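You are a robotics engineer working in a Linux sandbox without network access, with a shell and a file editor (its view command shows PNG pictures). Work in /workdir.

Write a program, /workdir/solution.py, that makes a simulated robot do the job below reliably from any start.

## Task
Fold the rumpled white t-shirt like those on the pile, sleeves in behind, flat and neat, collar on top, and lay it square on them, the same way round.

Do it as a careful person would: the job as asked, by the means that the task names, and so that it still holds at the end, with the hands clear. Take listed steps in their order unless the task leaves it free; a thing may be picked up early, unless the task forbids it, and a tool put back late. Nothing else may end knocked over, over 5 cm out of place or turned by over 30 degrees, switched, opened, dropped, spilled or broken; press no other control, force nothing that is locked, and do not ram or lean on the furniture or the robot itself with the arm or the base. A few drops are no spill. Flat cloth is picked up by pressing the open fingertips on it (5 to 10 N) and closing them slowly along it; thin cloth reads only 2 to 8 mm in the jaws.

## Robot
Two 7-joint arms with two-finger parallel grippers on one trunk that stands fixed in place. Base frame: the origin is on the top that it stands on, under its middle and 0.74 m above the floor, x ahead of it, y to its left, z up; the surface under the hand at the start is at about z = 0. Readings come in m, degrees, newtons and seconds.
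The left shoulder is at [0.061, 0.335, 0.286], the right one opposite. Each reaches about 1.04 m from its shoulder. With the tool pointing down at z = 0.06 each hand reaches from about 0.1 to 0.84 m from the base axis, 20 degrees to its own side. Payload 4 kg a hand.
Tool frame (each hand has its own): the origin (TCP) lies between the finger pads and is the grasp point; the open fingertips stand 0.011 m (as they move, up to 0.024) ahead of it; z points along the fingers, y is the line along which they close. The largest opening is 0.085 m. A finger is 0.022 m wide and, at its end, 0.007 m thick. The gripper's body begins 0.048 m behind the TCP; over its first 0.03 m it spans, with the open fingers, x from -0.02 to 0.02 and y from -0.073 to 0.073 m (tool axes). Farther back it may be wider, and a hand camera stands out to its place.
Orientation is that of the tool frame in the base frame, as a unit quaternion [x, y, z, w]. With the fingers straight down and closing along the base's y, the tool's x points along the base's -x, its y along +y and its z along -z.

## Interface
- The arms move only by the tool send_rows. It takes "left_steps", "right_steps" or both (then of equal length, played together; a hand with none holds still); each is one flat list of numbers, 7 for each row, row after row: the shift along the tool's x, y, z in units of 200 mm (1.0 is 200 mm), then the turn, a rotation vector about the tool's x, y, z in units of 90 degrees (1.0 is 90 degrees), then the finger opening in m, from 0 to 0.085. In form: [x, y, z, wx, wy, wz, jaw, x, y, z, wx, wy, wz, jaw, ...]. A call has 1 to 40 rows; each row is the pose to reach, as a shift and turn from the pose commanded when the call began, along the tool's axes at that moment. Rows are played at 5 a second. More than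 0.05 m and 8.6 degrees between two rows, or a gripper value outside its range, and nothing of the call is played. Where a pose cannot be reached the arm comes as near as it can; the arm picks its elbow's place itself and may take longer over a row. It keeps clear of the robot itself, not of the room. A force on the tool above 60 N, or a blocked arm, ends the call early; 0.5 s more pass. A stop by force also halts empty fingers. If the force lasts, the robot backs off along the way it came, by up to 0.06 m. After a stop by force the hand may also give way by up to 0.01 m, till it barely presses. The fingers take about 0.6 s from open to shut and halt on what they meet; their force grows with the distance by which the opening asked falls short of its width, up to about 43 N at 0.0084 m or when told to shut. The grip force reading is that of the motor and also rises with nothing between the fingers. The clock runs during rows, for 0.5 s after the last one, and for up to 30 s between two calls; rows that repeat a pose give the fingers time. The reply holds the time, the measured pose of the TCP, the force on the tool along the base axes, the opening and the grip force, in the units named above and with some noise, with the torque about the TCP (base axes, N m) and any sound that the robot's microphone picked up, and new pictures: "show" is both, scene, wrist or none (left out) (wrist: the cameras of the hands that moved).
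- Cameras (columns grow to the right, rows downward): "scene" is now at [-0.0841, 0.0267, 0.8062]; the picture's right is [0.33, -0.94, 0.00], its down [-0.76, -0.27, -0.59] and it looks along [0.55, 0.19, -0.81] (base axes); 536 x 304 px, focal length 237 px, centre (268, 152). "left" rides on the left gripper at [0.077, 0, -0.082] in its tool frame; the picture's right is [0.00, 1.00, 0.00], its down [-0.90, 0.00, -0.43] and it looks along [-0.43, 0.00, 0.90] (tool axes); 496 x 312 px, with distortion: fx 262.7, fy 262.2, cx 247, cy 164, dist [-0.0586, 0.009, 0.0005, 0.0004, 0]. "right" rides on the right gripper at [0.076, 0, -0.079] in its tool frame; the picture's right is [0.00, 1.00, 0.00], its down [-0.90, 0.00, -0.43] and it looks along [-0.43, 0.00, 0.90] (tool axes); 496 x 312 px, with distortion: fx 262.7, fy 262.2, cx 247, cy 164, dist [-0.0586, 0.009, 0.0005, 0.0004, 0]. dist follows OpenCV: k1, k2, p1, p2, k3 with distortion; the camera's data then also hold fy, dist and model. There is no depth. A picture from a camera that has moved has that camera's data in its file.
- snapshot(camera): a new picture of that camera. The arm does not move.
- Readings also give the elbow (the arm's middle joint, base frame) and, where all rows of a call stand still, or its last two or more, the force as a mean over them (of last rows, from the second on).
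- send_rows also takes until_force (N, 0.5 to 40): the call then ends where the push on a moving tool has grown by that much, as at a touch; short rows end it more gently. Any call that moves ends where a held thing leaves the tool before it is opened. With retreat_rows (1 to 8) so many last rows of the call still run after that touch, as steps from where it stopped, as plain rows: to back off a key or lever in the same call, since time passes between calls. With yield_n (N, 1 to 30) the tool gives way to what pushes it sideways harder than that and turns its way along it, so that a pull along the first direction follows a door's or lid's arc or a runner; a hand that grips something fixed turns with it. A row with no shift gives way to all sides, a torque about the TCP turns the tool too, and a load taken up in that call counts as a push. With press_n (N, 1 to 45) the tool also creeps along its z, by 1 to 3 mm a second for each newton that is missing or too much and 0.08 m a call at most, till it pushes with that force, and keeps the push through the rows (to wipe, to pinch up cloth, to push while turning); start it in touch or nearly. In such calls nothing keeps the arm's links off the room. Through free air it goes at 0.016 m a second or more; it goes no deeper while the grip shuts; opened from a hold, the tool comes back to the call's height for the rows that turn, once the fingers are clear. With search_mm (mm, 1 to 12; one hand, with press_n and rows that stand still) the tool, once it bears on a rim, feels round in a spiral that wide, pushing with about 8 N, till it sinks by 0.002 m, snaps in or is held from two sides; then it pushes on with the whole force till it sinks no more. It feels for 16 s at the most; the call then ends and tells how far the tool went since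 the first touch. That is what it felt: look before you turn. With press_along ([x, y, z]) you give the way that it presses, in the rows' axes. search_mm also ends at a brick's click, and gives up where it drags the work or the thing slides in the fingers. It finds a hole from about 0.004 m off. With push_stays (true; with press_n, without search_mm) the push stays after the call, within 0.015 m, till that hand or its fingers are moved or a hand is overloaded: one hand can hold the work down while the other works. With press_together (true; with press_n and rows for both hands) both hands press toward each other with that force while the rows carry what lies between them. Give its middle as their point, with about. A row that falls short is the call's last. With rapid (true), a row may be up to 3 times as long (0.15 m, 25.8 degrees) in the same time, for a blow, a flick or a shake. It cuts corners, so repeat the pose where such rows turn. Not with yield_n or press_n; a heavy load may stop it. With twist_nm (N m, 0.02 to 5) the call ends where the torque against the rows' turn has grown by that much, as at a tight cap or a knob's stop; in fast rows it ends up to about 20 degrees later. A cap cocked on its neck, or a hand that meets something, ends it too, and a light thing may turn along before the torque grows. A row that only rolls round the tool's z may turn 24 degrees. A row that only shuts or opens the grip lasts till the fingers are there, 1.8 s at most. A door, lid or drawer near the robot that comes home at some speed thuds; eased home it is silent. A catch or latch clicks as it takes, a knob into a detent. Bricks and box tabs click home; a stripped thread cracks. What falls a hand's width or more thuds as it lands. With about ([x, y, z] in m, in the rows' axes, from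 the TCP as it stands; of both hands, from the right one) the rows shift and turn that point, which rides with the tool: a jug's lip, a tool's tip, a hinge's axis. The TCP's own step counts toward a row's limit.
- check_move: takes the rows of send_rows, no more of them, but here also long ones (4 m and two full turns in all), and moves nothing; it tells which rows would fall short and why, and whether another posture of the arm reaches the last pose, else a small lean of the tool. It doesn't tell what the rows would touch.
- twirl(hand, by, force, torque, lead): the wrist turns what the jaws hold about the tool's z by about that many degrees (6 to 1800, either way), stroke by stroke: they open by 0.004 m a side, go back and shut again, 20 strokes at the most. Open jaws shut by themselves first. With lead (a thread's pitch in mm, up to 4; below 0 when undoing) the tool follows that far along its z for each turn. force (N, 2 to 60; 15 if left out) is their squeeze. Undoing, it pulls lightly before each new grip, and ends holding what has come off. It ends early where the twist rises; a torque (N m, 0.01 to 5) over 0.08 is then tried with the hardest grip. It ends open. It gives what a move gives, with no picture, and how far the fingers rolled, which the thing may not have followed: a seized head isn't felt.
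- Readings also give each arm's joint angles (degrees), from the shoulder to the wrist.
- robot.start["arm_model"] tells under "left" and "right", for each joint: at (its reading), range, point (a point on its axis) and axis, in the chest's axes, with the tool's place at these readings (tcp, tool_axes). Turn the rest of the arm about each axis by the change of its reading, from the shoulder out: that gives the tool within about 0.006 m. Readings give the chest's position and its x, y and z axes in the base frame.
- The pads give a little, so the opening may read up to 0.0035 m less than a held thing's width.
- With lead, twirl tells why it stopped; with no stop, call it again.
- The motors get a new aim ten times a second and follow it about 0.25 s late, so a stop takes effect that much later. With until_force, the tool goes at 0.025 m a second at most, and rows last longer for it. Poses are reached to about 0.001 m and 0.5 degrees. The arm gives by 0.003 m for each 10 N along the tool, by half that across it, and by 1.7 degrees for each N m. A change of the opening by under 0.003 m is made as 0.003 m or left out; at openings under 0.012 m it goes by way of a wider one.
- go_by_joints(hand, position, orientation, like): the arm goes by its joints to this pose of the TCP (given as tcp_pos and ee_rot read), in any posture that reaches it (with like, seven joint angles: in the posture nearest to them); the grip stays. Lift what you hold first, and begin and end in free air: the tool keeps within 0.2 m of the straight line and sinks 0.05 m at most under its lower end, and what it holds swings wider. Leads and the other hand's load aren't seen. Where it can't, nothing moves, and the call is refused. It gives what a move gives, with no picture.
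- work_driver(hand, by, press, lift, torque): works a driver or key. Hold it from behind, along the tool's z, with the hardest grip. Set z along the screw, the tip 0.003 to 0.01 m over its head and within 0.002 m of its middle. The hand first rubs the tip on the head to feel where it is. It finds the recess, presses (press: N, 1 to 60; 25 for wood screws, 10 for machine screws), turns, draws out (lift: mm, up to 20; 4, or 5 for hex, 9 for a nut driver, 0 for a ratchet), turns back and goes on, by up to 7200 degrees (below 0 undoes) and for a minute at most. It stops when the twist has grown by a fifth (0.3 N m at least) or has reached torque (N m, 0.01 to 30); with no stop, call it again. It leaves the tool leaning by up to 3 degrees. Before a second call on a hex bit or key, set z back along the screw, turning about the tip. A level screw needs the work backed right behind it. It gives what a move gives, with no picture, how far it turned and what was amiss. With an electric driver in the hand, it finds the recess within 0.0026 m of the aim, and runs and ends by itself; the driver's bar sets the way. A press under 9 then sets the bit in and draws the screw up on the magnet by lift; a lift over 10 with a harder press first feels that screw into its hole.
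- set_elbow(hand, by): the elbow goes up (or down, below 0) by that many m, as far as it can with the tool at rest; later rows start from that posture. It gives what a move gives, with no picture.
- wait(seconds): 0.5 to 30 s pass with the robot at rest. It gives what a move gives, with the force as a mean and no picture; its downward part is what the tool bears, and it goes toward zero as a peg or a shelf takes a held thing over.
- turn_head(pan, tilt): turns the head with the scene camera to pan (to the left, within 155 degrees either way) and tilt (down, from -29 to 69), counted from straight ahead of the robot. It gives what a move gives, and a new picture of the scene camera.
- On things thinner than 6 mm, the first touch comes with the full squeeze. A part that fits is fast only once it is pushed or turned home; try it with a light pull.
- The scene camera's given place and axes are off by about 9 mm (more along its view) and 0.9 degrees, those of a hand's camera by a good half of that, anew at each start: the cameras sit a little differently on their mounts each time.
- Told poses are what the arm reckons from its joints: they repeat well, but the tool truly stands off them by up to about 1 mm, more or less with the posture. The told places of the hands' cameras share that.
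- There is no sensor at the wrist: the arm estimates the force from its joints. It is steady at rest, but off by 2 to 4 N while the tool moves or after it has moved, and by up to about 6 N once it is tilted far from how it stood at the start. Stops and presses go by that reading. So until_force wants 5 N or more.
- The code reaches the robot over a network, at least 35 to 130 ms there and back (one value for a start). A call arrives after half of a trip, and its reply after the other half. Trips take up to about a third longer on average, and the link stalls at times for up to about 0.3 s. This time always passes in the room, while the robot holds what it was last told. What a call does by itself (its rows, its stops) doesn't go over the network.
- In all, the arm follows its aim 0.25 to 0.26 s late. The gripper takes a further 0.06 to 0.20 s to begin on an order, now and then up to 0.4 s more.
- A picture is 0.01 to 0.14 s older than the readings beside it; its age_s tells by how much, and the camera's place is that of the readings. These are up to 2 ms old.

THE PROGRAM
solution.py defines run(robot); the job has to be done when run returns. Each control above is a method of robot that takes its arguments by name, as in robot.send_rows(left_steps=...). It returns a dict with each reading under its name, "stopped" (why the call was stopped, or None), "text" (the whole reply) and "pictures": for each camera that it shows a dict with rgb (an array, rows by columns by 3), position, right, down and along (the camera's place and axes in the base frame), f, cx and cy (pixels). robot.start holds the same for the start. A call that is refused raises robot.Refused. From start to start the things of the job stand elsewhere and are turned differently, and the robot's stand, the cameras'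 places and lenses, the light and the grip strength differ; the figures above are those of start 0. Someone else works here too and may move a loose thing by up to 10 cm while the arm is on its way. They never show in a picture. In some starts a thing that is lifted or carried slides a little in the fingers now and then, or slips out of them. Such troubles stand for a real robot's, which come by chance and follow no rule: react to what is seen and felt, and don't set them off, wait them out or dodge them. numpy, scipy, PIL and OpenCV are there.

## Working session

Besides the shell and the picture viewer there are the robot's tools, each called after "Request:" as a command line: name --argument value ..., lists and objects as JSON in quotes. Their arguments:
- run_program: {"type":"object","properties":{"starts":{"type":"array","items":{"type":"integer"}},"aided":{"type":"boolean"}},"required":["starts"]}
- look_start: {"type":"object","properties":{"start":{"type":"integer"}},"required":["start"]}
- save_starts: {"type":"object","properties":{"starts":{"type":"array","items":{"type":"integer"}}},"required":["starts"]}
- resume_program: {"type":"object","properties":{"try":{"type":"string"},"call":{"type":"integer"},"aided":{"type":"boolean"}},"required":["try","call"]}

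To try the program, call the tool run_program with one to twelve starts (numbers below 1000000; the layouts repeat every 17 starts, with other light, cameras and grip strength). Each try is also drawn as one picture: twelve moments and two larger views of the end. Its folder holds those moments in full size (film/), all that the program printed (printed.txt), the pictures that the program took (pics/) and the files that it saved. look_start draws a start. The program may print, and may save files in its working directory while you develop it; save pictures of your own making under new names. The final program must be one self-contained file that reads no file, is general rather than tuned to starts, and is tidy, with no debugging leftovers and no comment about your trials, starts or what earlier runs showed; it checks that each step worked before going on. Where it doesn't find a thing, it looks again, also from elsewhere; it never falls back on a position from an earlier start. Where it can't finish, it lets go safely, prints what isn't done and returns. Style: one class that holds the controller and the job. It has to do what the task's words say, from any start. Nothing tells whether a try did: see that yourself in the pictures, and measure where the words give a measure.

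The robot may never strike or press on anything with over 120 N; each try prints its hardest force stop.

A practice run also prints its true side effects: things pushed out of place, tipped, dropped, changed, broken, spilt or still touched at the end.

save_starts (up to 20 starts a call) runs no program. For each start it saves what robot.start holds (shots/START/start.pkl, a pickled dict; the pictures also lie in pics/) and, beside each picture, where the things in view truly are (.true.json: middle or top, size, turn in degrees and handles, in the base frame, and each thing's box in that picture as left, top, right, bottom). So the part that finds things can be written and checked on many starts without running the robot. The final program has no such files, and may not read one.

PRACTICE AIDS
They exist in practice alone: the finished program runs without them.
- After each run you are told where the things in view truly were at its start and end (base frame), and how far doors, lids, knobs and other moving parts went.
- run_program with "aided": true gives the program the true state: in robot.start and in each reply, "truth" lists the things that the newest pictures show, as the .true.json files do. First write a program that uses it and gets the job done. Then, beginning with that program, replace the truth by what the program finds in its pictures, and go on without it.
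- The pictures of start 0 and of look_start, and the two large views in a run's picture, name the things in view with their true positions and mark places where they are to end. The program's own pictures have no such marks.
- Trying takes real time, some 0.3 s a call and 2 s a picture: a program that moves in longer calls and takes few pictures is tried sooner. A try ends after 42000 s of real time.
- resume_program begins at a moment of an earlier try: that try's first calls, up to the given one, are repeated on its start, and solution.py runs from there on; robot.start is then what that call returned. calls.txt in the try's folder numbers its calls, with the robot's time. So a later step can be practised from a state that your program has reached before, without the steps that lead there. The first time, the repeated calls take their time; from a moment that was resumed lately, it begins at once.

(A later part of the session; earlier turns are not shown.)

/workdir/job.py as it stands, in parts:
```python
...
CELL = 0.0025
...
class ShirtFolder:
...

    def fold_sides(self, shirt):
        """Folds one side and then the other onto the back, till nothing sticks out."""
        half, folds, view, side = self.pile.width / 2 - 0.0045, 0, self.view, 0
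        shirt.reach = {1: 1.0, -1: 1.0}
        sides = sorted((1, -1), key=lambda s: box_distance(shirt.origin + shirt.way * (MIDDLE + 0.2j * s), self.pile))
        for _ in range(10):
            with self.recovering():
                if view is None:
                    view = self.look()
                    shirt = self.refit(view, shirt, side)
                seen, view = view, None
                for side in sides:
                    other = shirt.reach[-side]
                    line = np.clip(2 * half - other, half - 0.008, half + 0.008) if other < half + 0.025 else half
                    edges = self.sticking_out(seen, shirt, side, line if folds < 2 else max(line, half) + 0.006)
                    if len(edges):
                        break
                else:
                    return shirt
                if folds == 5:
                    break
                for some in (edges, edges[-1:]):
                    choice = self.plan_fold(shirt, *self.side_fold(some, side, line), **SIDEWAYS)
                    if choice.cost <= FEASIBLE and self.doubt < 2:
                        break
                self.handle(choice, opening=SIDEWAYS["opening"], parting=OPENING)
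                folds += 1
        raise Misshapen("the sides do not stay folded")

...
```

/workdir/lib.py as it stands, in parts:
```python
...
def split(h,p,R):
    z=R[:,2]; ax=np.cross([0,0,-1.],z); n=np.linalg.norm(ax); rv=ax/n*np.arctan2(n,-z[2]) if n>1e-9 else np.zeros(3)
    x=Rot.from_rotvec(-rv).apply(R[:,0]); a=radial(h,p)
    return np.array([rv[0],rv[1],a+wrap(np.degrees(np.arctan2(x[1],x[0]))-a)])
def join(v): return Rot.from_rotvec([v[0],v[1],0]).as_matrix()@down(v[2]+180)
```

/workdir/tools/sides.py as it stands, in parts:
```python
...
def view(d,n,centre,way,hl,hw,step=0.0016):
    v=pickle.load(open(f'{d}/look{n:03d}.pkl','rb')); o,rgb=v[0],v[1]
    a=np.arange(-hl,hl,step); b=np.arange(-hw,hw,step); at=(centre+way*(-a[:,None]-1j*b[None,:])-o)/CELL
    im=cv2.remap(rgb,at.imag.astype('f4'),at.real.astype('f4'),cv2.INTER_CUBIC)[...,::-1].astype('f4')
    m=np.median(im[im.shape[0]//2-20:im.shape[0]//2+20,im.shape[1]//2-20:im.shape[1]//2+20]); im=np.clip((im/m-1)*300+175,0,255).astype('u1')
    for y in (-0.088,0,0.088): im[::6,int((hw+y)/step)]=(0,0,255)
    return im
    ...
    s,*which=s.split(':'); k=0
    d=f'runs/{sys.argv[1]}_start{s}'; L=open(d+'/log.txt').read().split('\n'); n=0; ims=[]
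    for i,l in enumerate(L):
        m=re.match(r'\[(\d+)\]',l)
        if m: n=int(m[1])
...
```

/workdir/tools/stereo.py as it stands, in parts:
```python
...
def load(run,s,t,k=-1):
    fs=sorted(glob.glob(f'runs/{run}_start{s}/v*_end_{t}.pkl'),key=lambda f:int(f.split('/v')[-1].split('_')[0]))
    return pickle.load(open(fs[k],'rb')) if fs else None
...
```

View /workdir/view/s.png

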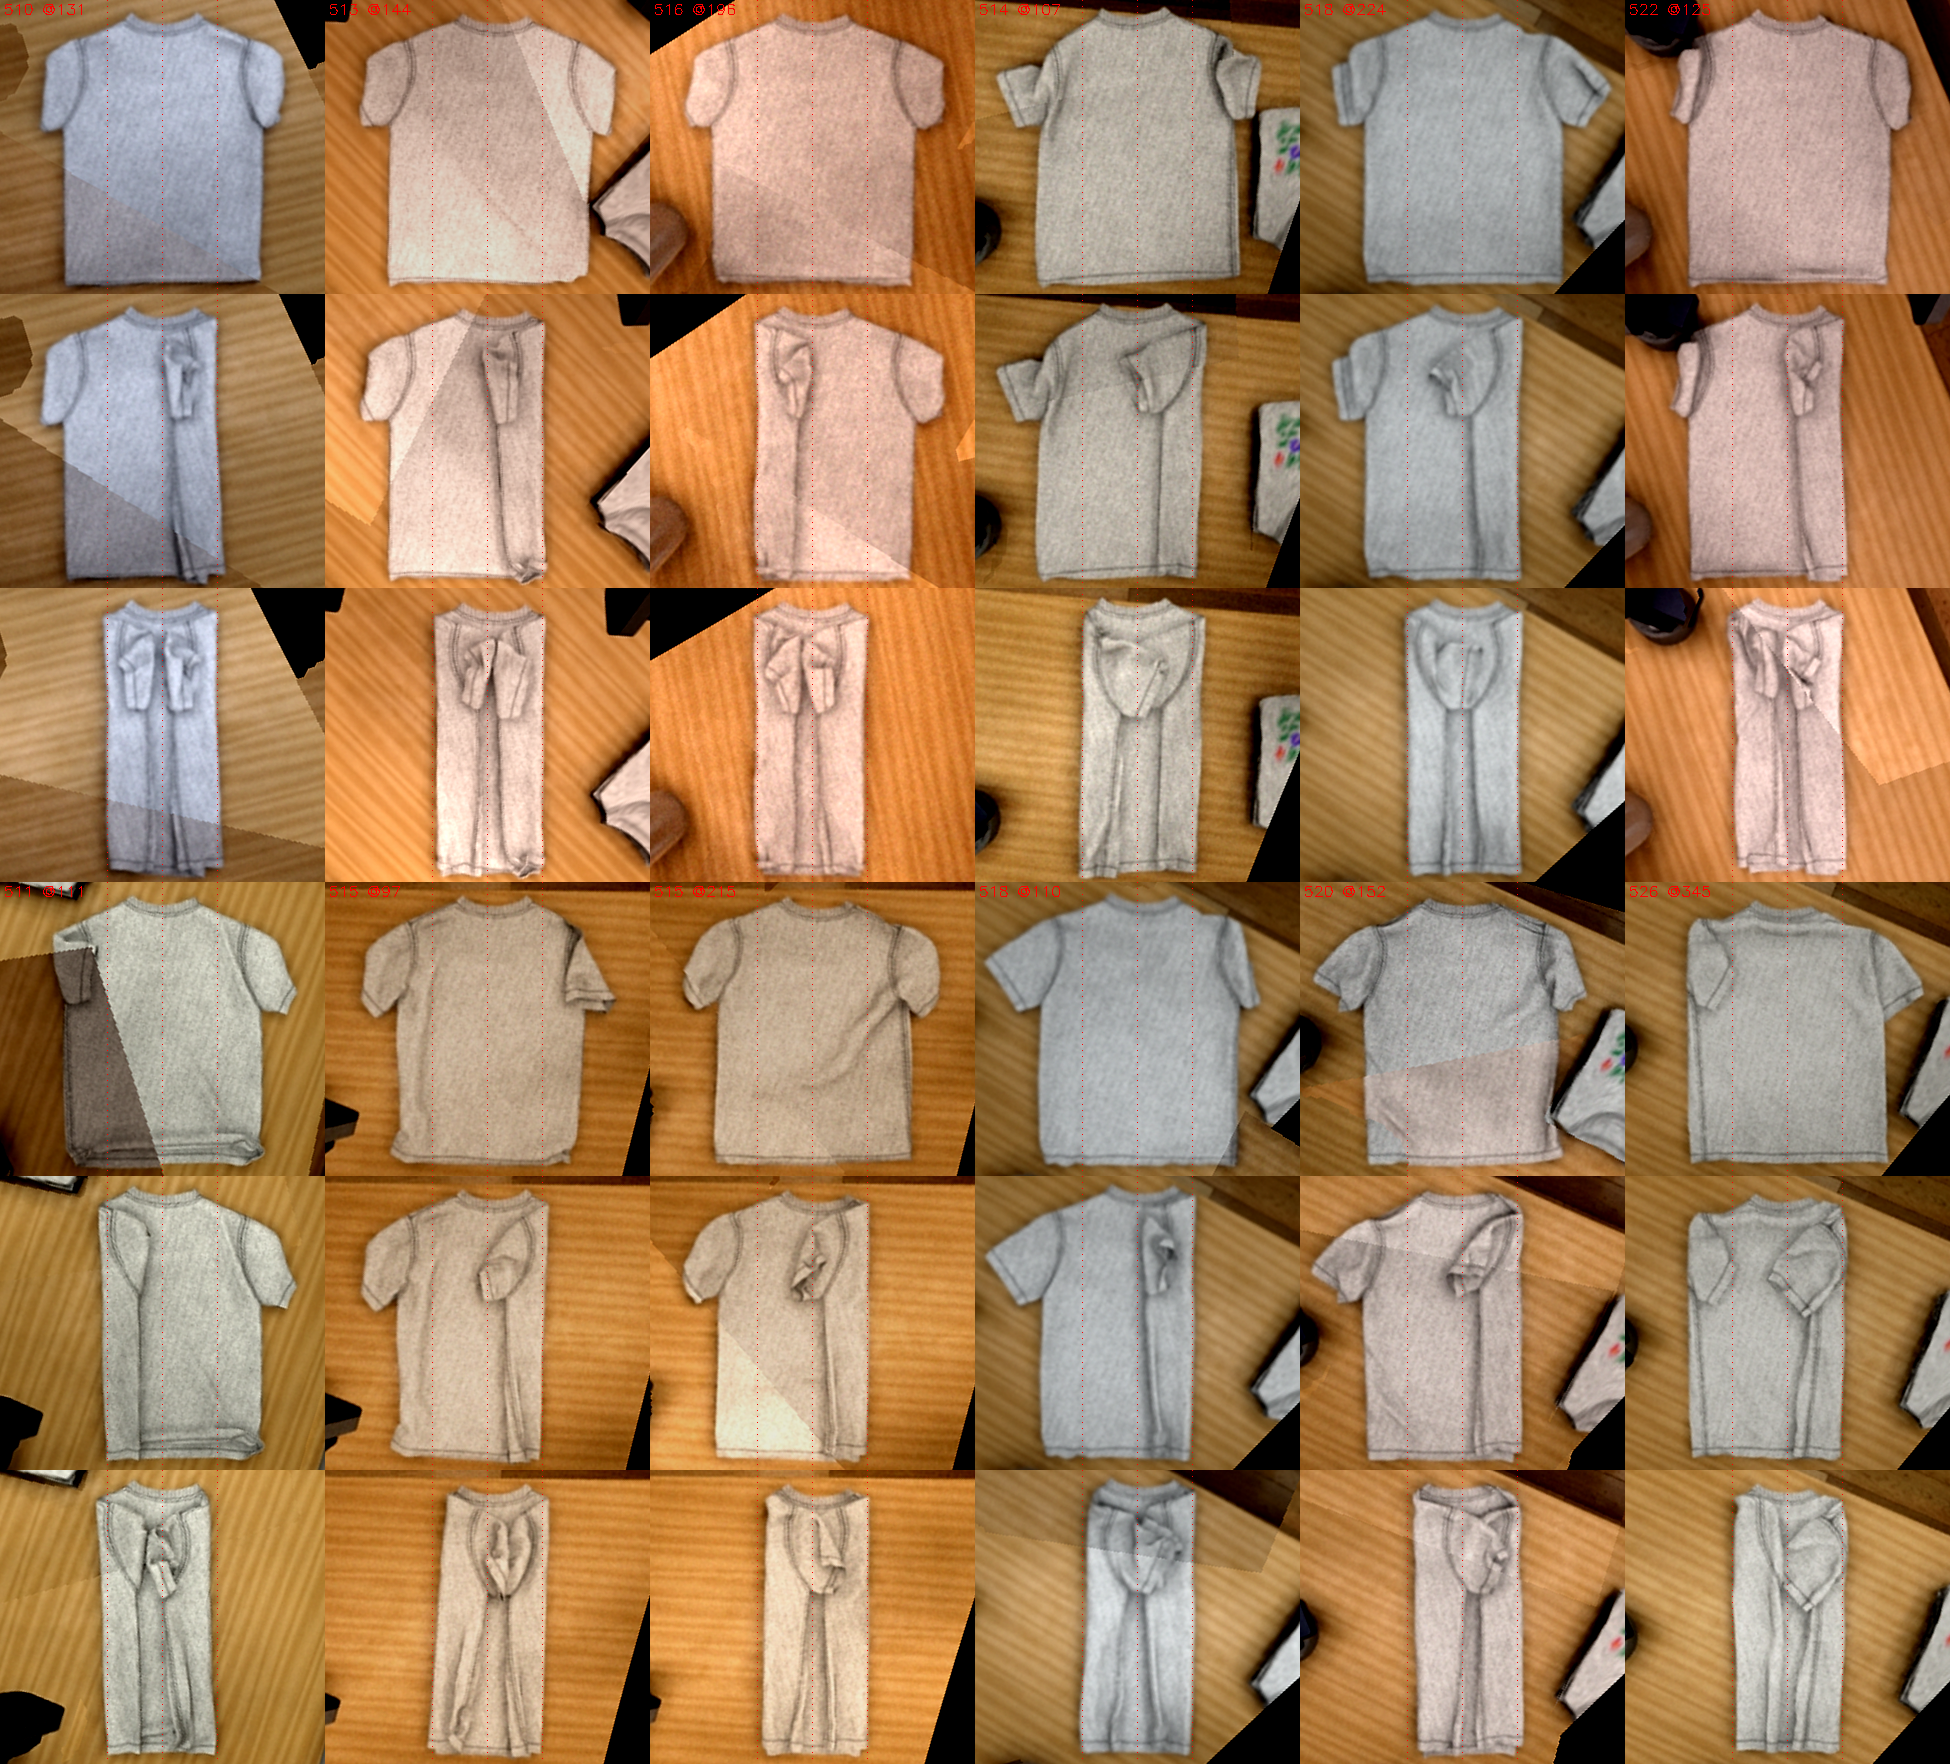

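```bash
cd /workdir; cat > tools/lays.py <<'EOF'
# lays.py RUN starts: every flat view with the lay that made it
import sys,glob,re,cv2,numpy as np,pickle,json
sys.path.insert(0,'/workdir')
from job import *
T=[]
def view(d,n,centre,way,hl,hw,step=0.0025):
    v=pickle.load(open(f'{d}/look{n:03d}.pkl','rb')); o,rgb=v[0],v[1]
    a=np.arange(-hl,hl,step); b=np.arange(-hw,hw,step); at=(centre+way*(-a[:,None]-1j*b[None,:])-o)/CELL
    im=cv2.remap(rgb,at.imag.astype('f4'),at.real.astype('f4'),cv2.INTER_CUBIC)[...,::-1].astype('f4')
    m=np.median(im[im.shape[0]//2-20:im.shape[0]//2+20,im.shape[1]//2-20:im.shape[1]//2+20]); return np.clip((im/m-1)*300+175,0,255).astype('u1')
for d in sorted(glob.glob(f'runs/{sys.argv[1]}_start*')):
    s=d.split('start')[1]
    if len(sys.argv)>2 and s not in sys.argv[2:]: continue
    L=open(d+'/log.txt').read().split('\n'); n=0; laid=None
    for i,l in enumerate(L):
        m=re.match(r'\[(\d+)\]',l)
        if m: n=int(m[1])
        if l.startswith('LOOK'): look=n
        if l.startswith('laid by'): laid=l.split()[2][:3]+' '+l.split()[4]
        if l.startswith('HANDLE lay'): h=eval(l[l.index('{'):]); laid+=' t%d'%list(h.values())[0][3]
        if l.startswith('flat') and 'sha' not in l and laid:
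            p=l.split(); w=np.exp(1j*np.radians(int(p[-1]))); o=complex(*eval(p[-2])); im=view(d,look,o+0.215*w,w,0.25,0.26)
            nxt=next((x for x in L[i:] if x.startswith('HANDLE')),'')
            cv2.putText(im,f'{s}@{n} {laid}',(3,12),0,0.42,(0,0,255),1)
            cv2.putText(im,' '.join(x for x in p[3:-2] if float(x[3:])>0.5)+(' OK' if 'fold_sides' in nxt else ''),(3,195),0,0.42,(0,0,255),1); T.append((laid[:3],im)); laid=None
T=[im for k,im in sorted(T,key=lambda t:t[0])]
cols=9
while len(T)%cols: T.append(T[0]*0)
cv2.imwrite('view/s.png',np.vstack([np.hstack(T[i:i+cols]) for i in range(0,len(T),cols)]))
EOF
python3 tools/lays.py 033; sed -n 1175,1364p job.py
```

```text
    def draw_out(self, view, grips, level=0.0):
        """Hangs the shirt up by one of the grips, which lie on that level, and draws it down in a line; returns its end."""
        edge, inward, merit = grips
        strip = (np.linspace(-0.05, 0.48, 12)[:, None] + 1j * np.array([-0.08, 0, 0.08])).ravel()
        tip, way, cost = self.placements(strip, np.array([0, 0.46]), 4)
        cost += self.plan(tip[:, None, None] + way[:, None, None] * np.array([[0.03], [0.44]]), FINGER,
                          way[:, None, None] * np.array([[1], [-1]])).cost
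        lines = tip[:, None] + way[:, None] * np.array([-0.06, 0.2, 0.42, 0.46])
        heights = np.array([FINGER + level, 0.3, 0.56, 0.33, 0.08, FINGER + 0.008])
        dragging = self.plan(lines[:, None], heights[2:], way[:, None, None]).cost + np.abs(tip - view.centre)
        line, grip = combinations(np.argsort(cost + dragging)[:30], np.arange(len(edge)))
        held = edge[grip] + BITE * inward[grip]
        at = np.c_[held, (view.centre + 0.6 * held + 0.4 * lines[line, 0]) / 2, lines[line]]
        across = inward[grip, None] * np.exp(1j * np.angle(-way[line] / inward[grip])[:, None] * [0, 0.25, 0.55, 0.85, 1, 1])
        choice = self.choose(self.plan(at[:, None], heights, across[:, None], hover=HOVER + level),
                             cost[line] - 6 * merit[grip] + over(0.03, self.room(edge[grip], not level), 0.01))
        best = line[choice.index]
        self.handle(choice, level + 0.0005)
        self.last_seen = tip[best] + 0.23 * way[best]
        return lines[best, -1] + 0.04 * way[best]

    @staticmethod
    def far_ends(view, near):
        """The two ends of a drawn-out shirt, the one near a place first, and the ways into the cloth there."""
        far = view.ring[np.abs(view.ring - near).argmax()]
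        tips = np.array([view.ring[np.argmax(np.abs(view.ring - far) - 0.3 * np.abs(view.ring - near))], far])
        inward = np.array([unit(view.cells[view.mask & (np.abs(view.cells - tip) < 0.05)].mean() - tip) for tip in tips])
        return tips + 0.004 * inward, inward

    def spreading_places(self):
        """Places where a shirt held by two far ends can be laid so that its other corners come within reach."""
        points = (np.linspace(-0.32, 0.02, 7)[:, None] + 1j * np.linspace(-0.2, 0.2, 9)).ravel()
        origin, way, cost = self.placements(points, np.array([0.21j, -0.21j, -0.28 + 0.14j, -0.28 - 0.14j]), 5, 0.02)
        for pair, inward in (([-0.27 + 0.135j, -0.27 - 0.135j], 1), ([-0.11 + 0.17j, -0.26 - 0.03j], 0.8 - 0.6j),
                             ([-0.11 - 0.17j, -0.26 + 0.03j], 0.8 + 0.6j)):
            at = origin[:, None, None] + way[:, None, None] * np.array(pair)[:, None]
            cost = cost + 0.5 * np.minimum(self.plan(at, FINGER, inward * way[:, None, None]).cost, 3 * FEASIBLE)
        at = origin[:, None, None] + way[:, None, None] * (np.array([[0.2j], [-0.2j]]) + [-0.36, 0])
        descent = self.plan(at, FINGER + np.array([0.315, 0.008]), 1j * way[:, None, None]).cost
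        best = np.argsort(cost + descent + over(descent, 0.7 * FEASIBLE, 1))[:70]
        return origin[best], way[best], cost[best]

    def open_up(self, view, ends, inward):
        """Lifts the shirt by its two far ends and lays it out between the hands."""
        held = ends + BITE * inward
        line, places = unit(held[0] - held[1]), self.spreading_places()
        index, lifted = combinations(np.arange(len(places[0])), [held.mean(), (held.mean() + EASY_SPOT) / 2])
        origin, way, cost = (part[index] for part in places)
        turn = 1j * way / line * np.sign(dot(1j * way, line) + 1e-6)
        choice = self.choose(self.plan(*self.laying(held, inward, lifted, origin, way, turn, 0.29, 0.07)),
                             cost + np.abs(origin - 0.3 * way - held.mean()) + 5 * np.abs(lifted - held.mean()))
        self.handle(choice)
        self.last_seen = origin[choice.index] - 0.14 * way[choice.index]

    def folding_cost(self, origin, way, drags=DRAGS[:3]):
        """How hard the hardest fold is for a shirt face down at each of the places, and how hard all that is left."""
        def cost_of(ways, keys, **manner):
            at, z, across = ways
            turn = way[:, None, None]
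            return self.plan(origin[:, None, None] + turn * at[:, keys], z[:, keys], turn * across, **manner).cost

        line, options = self.pile.width / 2, []
        sides = [cost_of(self.side_fold(np.array([0.035 + HALF_WIDTH * 1j * side, 0.305 + 0.24j * side]), side, line),
                         [0, 2, -1], **SIDEWAYS) for side in (1, -1)]
        for drag in drags:
            ways = self.half_fold(LENGTH - 0.015 + np.array([1j, -1j]) * (line - 0.019), 0, drag)
            costs = np.array([*sides, cost_of(ways, [0, 1, 4, -1], leans=FINE_LEANS - 0.06j, **LENGTHWAYS)])
            some, stacking = costs.max(0) <= 1.5 * FEASIBLE, np.full(len(origin), 2 * FEASIBLE)
            if some.any():
                stacking[some] = self.dragging_cost(origin[some], way[some], drag)
            hardest = np.maximum(costs.max(0), 0.75 * stacking)
            options.append((hardest, costs.sum(0) + stacking + over(hardest, 0.6 * FEASIBLE, 1.6)))
        return np.min(options, axis=0)

    def dragging_cost(self, origin, way, drag):
        """The cost of drawing strips at these places along and of getting them, folded in half, onto the pile."""
        origin, way = np.broadcast_arrays(origin + drag * way, way)
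        ahead = box_distance(origin + way * (LENGTH + np.array([[-0.09j], [0], [0.09j]])), self.pile).min(0)
        centre = origin + way * (LENGTH / 4 - LAG)
        cost = self.stacking_cost(centre, -way) - self.places_for_pile()[1][0] + 20 * drag
        cost += (drag > 0) * (over(0.02, ahead, 0.008) + self.crowding(centre, way, rim_of(self.pile), 0.01))
        return np.minimum(cost, 2 * FEASIBLE)

    def shirt_points(self):
        points = grid(MIDDLE, 0.3, 0.05).ravel()
        return np.concatenate([points[self.pattern_distance(points) < 0], PATTERN, np.linspace(-0.14j, 0.14j, 6) - 0.015])

    def places_to_lay(self, name):
        """Good places to fold the shirt at, with lengths of drag, if it is laid there by the named corners."""
        if self.folding_places is None:
            handled = np.array([0.03 + 0.12j, 0.03 - 0.12j, 0.3 + 0.2j, 0.3 - 0.2j, 0.38])
            origin, way, cost = self.placements(self.shirt_points(), handled, 8, 0.025)
            cost = cost + self.folding_cost(origin, way)[1]
            origin, way, cost = (part[np.argsort(cost)[:130]] for part in (origin, way, cost))
            astray = origin + 0.015 * way * np.exp(2j * np.pi / 3 * np.arange(3))[:, None]
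            hardest = self.folding_cost(astray.ravel(), np.tile(way, 3))[0].reshape(3, -1)
            self.folding_places = origin, way, cost + np.clip(hardest - 0.6 * FEASIBLE, 0, FEASIBLE).mean(0)
        index, drag = combinations(np.arange(len(self.folding_places[0])), [0.065, 0.13])
        origin, way, cost = (part[index] for part in self.folding_places)
        cost = cost + 4 * (np.abs(origin + MIDDLE * way - self.shunned[:, None]) < 0.025).sum(0)
        spot, sense, drop = HOLDS[name]
        held = np.array([spot, np.conj(spot)]) + sense * (BITE - LAG)
        at = held[:, None] + sense * (drop + drag)[:, None, None] * np.array([1, 0])
        cost = cost + self.crowding(origin + way * at[:, :, 0].mean(1), way, np.array([-0.16j, 0, 0.16j]), 0.0) - 20 * drag
        descent = self.plan(origin[:, None, None] + way[:, None, None] * at, FINGER + np.array([drop + 0.025, 0.008]),
                            way[:, None, None]).cost
        best = np.argsort(cost + descent)[:60]
        return origin[best], way[best], drag[best], cost[best]

    def plan_laying(self, view, pairs, wanted):
        """The best way to lift the shirt by a pair of corners and lay it face down where it can be folded."""
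        options = []
        for pair in pairs:
            (spot, sense, drop), places = HOLDS[pair.name], self.places_to_lay(pair.name)
            above = (pair.held.mean() + 2 * view.centre) / 3
            index, lifted = combinations(np.arange(len(places[0])), [above, pair.held.mean(), (above + EASY_SPOT) / 2, EASY_SPOT])
            origin, way, drag, cost = (part[index] for part in places)
            line = unit(pair.held[0] - pair.held[1])
            front = 1j * line * np.sign(dot(pair.front, 1j * line))
            end = origin + way * (spot.real + sense * (BITE - LAG))
            plan = self.plan(*self.laying(pair.held, pair.inward, lifted, end, -sense * way, -sense * way / front,
                                          drop, drag, 0.008))
            plan.middle, plan.drag = origin + MIDDLE * way, drag
            cost = cost + 8 * (pair.name != wanted) + 5 * np.abs(lifted - above) + np.abs(plan.middle - view.centre)
            options.append(SimpleNamespace(name=pair.name, **vars(self.choose(plan, cost))))
        return min(options, key=lambda option: option.total, default=None)

    def flaws(self, view, shirt):
        """How far a shirt is from lying flat on its face where it can be folded: 1 is just good, infinite will not do."""
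        local = (view.cells - shirt.origin) / shirt.way
        body = (np.abs(local.imag) < HALF_WIDTH) & (np.abs(local.real - MIDDLE) < 0.25)
        body[body] = self.pattern_distance(local[body]) < -0.006
        judged = body & (view.seen | (self.room(view.cells) < -0.005))

        def bare(part):
            return 1 - view.mask[judged & part].mean() if (judged & part).any() else 0.0

        inner = grown(view.mask, -5)
        if (bare(body) > 0.06 or shirt.match < 0.8 or bare(local.real > 0.36) > 0.3
                or (view.ink & inner).sum() * CELL ** 2 > 1.2e-4):
            return {"shape": np.inf}
        grooves = groove_depth(cv2.GaussianBlur(np.log(view.rgb[..., 2] + 4), (0, 0), 1.3)) > 0.06
        middle = inner & (np.abs(local.imag) < 0.115) & (np.abs(local.real - 0.2) < 0.168)
        return {"pleats": grooves[middle].sum() * CELL ** 2 / 0.0016,
                "corners": max(bare((side * local.imag > 0.11) & (local.real < 0.06)) for side in (1, -1)) / 0.35,
                "ends": max(sum(bare((np.abs(local.imag - side * 0.06) < 0.04) & end) for end in (
                    local.real < 0.04, local.real > 0.375)) for side in (1, -1)) / 0.3,
                "place": (self.folding_cost(np.array([shirt.origin]), np.array([shirt.way]), DRAGS)[0][0] / FEASIBLE) ** 2}

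    def spread_out(self):
        """Works on the shirt till it lies flat on its face; returns its place."""
        drawn_end, draws, lays, held_by, aim = None, 0, 0, None, NOTHING
        for _ in range(36):
            with self.recovering():
                view = self.look()
                if drawn_end is None and self.pile_astray() > 0.04:
                    self.return_pile(view.cells[view.mask][::40])
                    view = self.look()
                if drawn_end is not None and self.doubt < 2:
                    ends, inward = self.far_ends(view, drawn_end)
                    if abs(ends[0] - ends[1]) > 0.42 - 0.03 * draws:
                        self.open_up(view, ends, inward)
                        drawn_end = None
                    else:
                        drawn_end, draws = self.draw_out(view, (ends[1:], inward[1:], np.zeros(1))), draws + 1
                    continue
                shirt = self.flat_fit(view)
                flaws = self.flaws(view, shirt)
                if flaws.get("place", 0) > 1:
                    self.shunned = np.append(self.shunned, aim)
                worst, aim = max(flaws.values()), NOTHING
                good = worst < 1 + 0.35 * max(lays - 2, 0) + 0.2 * self.doubt
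                if good and (held_by == "hem" or lays > 2 or self.doubt > 1):
                    return shirt
                fit = self.recognise(view)
                pairs = self.pairs_to_hold(view, fit) if fit.match > 0.8 and view.mask.sum() * CELL ** 2 > 0.06 else []
                choice = self.plan_laying(view, [pair for pair in pairs if pair.name == "hem" or not good],
                                          "shoulders" if held_by == "hem" else "hem")
                if good and (not choice or choice.cost > 0.7 * FEASIBLE):
                    return shirt
                if choice and choice.cost <= FEASIBLE and self.doubt < 2 and (lays % 5 < 4 or worst < 3):
                    self.handle(choice)
                    self.last_seen = aim = choice.middle
                    held_by, lays = choice.name, lays + 1
                else:
                    drawn_end = self.draw_out(view, self.grips_on_outline(view))
                    draws, lays, held_by = 0, lays + (lays % 5 == 4), None
        raise Stuck("the shirt could not be spread out flat")

    # ----------------------------------------------------------------- folding
```

View /workdir/view/s.png

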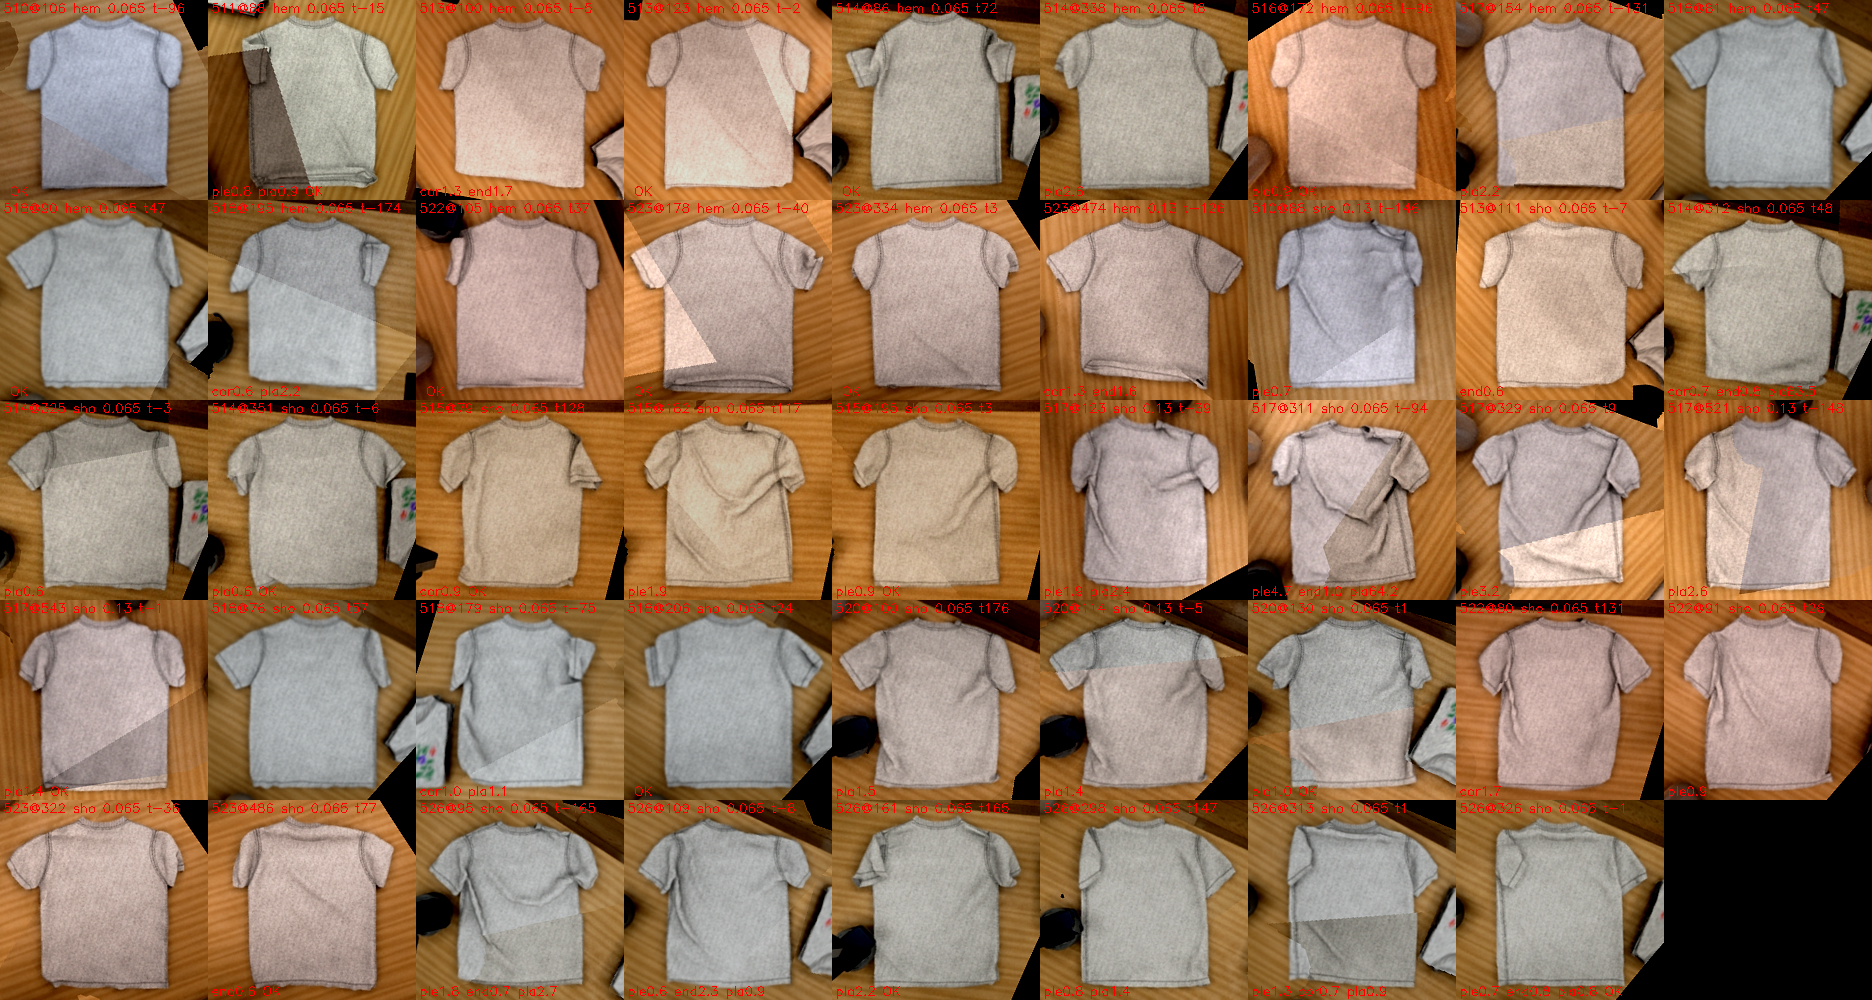

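```bash
cd /workdir; python3 tools/summ2.py 033 514 517 522 523 526 | cut -c1-1500; grep -h "trying again" runs/033_*/log.txt | sort | uniq -c
```

```text
033_start514 D D O8.4 L10.5 () S [- 103] S [089 103] H 212x201 P{} bite C C{siz1.07 ove1.09} ##(overhang)##
     D D O14.3 <the arms cannot do that there> O14.4 <the arms cannot do that there> O14.2 <the arms cannot do that there> D D O <CHECK left hand would fall short: row 14, 15, 16, 17, 18, 19> <the arms would fall short> O10.3 <CHECK left hand would fall short: row 14, 15, 16, 17, 18, 19> <the arms would fall short> O15.3 <the arms cannot do that there> D O D D O9.0 <CHECK left hand would fall short: row 13, 14, 15, 16 (row 13> <the arms would fall short> O11.2 <CHECK left hand would fall short: row 14, 15, 16, 17, 18, 19> <the arms would fall short> O L (cor0.7 end0.8 pla83.5) L (pla0.6) L (pla2.6) L (pla0.6) S [- 094] S [090 094] H 209x190 P{} bite C C{cor0.77 ove0.83} <FINISHED> <END>
033_start517 D O D O L (ple1.9 pla2.4) L11.8 <the arms have no clear way there> <the arms have no clear way there> <the arms have no clear way there> (pla2.2) D O L9.4 <STOP=stopped in row 9 (right hand): the held thing> <!! stopped in row 9 (right hand): the held thing left the to> <a move ended early: stopped in row 9 (right ha> D O D D O8.2 L8.6 (ple4.7 end1.0 pla64.2) L9.6 (ple3.2) D D D O D O D D O D O L8.8 (pla2.6) L9.0 (pla1.4) S [- 084] S [095 084] H10.0 <!! right hand out of reach, approached as far as the arm can> <a move ended early: out of reach> [095 084] H11.7 <REFUSED go_by_joints it found no way there; nothing moved [0> <the right hand cannot get there: it found no w> [095 084] H15.8 <the arms cannot do that there> [095 084] H13.6 <the arms cannot do that there> [095 084] H15.6 <the arms cannot do that there> ##the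 shirt could not be folded in half##
     D <BUDGET>
033_start522 D O L (cor1.7) L (ple0.9) L () S [- 092] S [083 092] H 211x181 P{} p 212x182 P{} bite C <CHECK left hand would fall short: row 1 (row 1: the arm woul> <the arms would fall short> 211x182 P{} bite C 204x184 P{} bite C C{ove0.84} p C{ove0.81} <FINISHED> <END>
033_start523 D D O <the arms have no clear way there> <the arms have no clear way there> <the arms have no clear way there> <the arms have no clear way there> <the arms have no clear way there> D O D D O L10.9 () S [- 085] S [090 085] H 208x191 P{bul1.03 cor1.13} ##(corners)##
     D O <the arms have no clear way there> D D O81.1 <the arms cannot do that there> O85.9 <the arms cannot do that there> O92.1 <the arms cannot do that there> D O L8.5 () L8.1 () S [- 095] S [081 095] H 206x188 P{cor0.78} p p 205x188 P{cor0.76} bite C C{ple1.38 bul0.91 cor0.77 ove0.93} ##(pleats)##
     D p p D O L (cor1.3 end1.6) L (end0.6) S [- 091] S [086 091] H 207x185 P{} p p 207x185 P{} bite C C{ple0.88} p p <BUDGET>
033_start526 D D O L9.9 L10.1 (ple1.8 end0.7 pla2.7) L (ple0.6 end2.3 pla0.9) L D O L L9.2 (pla2.2) S [- 090] S <REFUSED go_by_joints it found no way there; nothing moved [-> <the left hand cannot get there: it found no wa> [200 090] S <REFUSED go_by_joints it found no way there; nothing moved [-> <the left hand cannot get there: it found no wa> [199 090] S9.0 <REFUSED go_by_joints it found no way there; nothing moved [-> <the left hand cannot get there: it found no wa> [199 090] S [089 090] S [092 090] H 206x204 P{bul1.36 cor0.83 siz1.04} ##(bulges)##
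     D D O D O <CHECK left hand would fall short: row 12, 13, 14, 15, 16, 17> <the arms would fall short> O L9.8 (ple0.8 pla1.4) L (ple1.3 cor0.7 pla0.9) L9.5 (ple0.7 end0.8 pla0.8) S [- 089] S [086 089] H 200x178 P{mid0.96 cor0.80} bite C C{ple0.84 mid0.85 cor0.83 ove0.93} <FINISHED> <END>
      1 trying again: a move ended early: out of reach
      1 trying again: a move ended early: stopped in row 9 (right hand): the held thing left the tool; the commanded pose is now the measured one
     10 trying again: the arms cannot do that there
     12 trying again: the arms have no clear way there
      7 trying again: the arms would fall short
      5 trying again: the left hand cannot get there: it found no way there; nothing moved
      1 trying again: the right hand cannot get there: it found no way there; nothing moved
```

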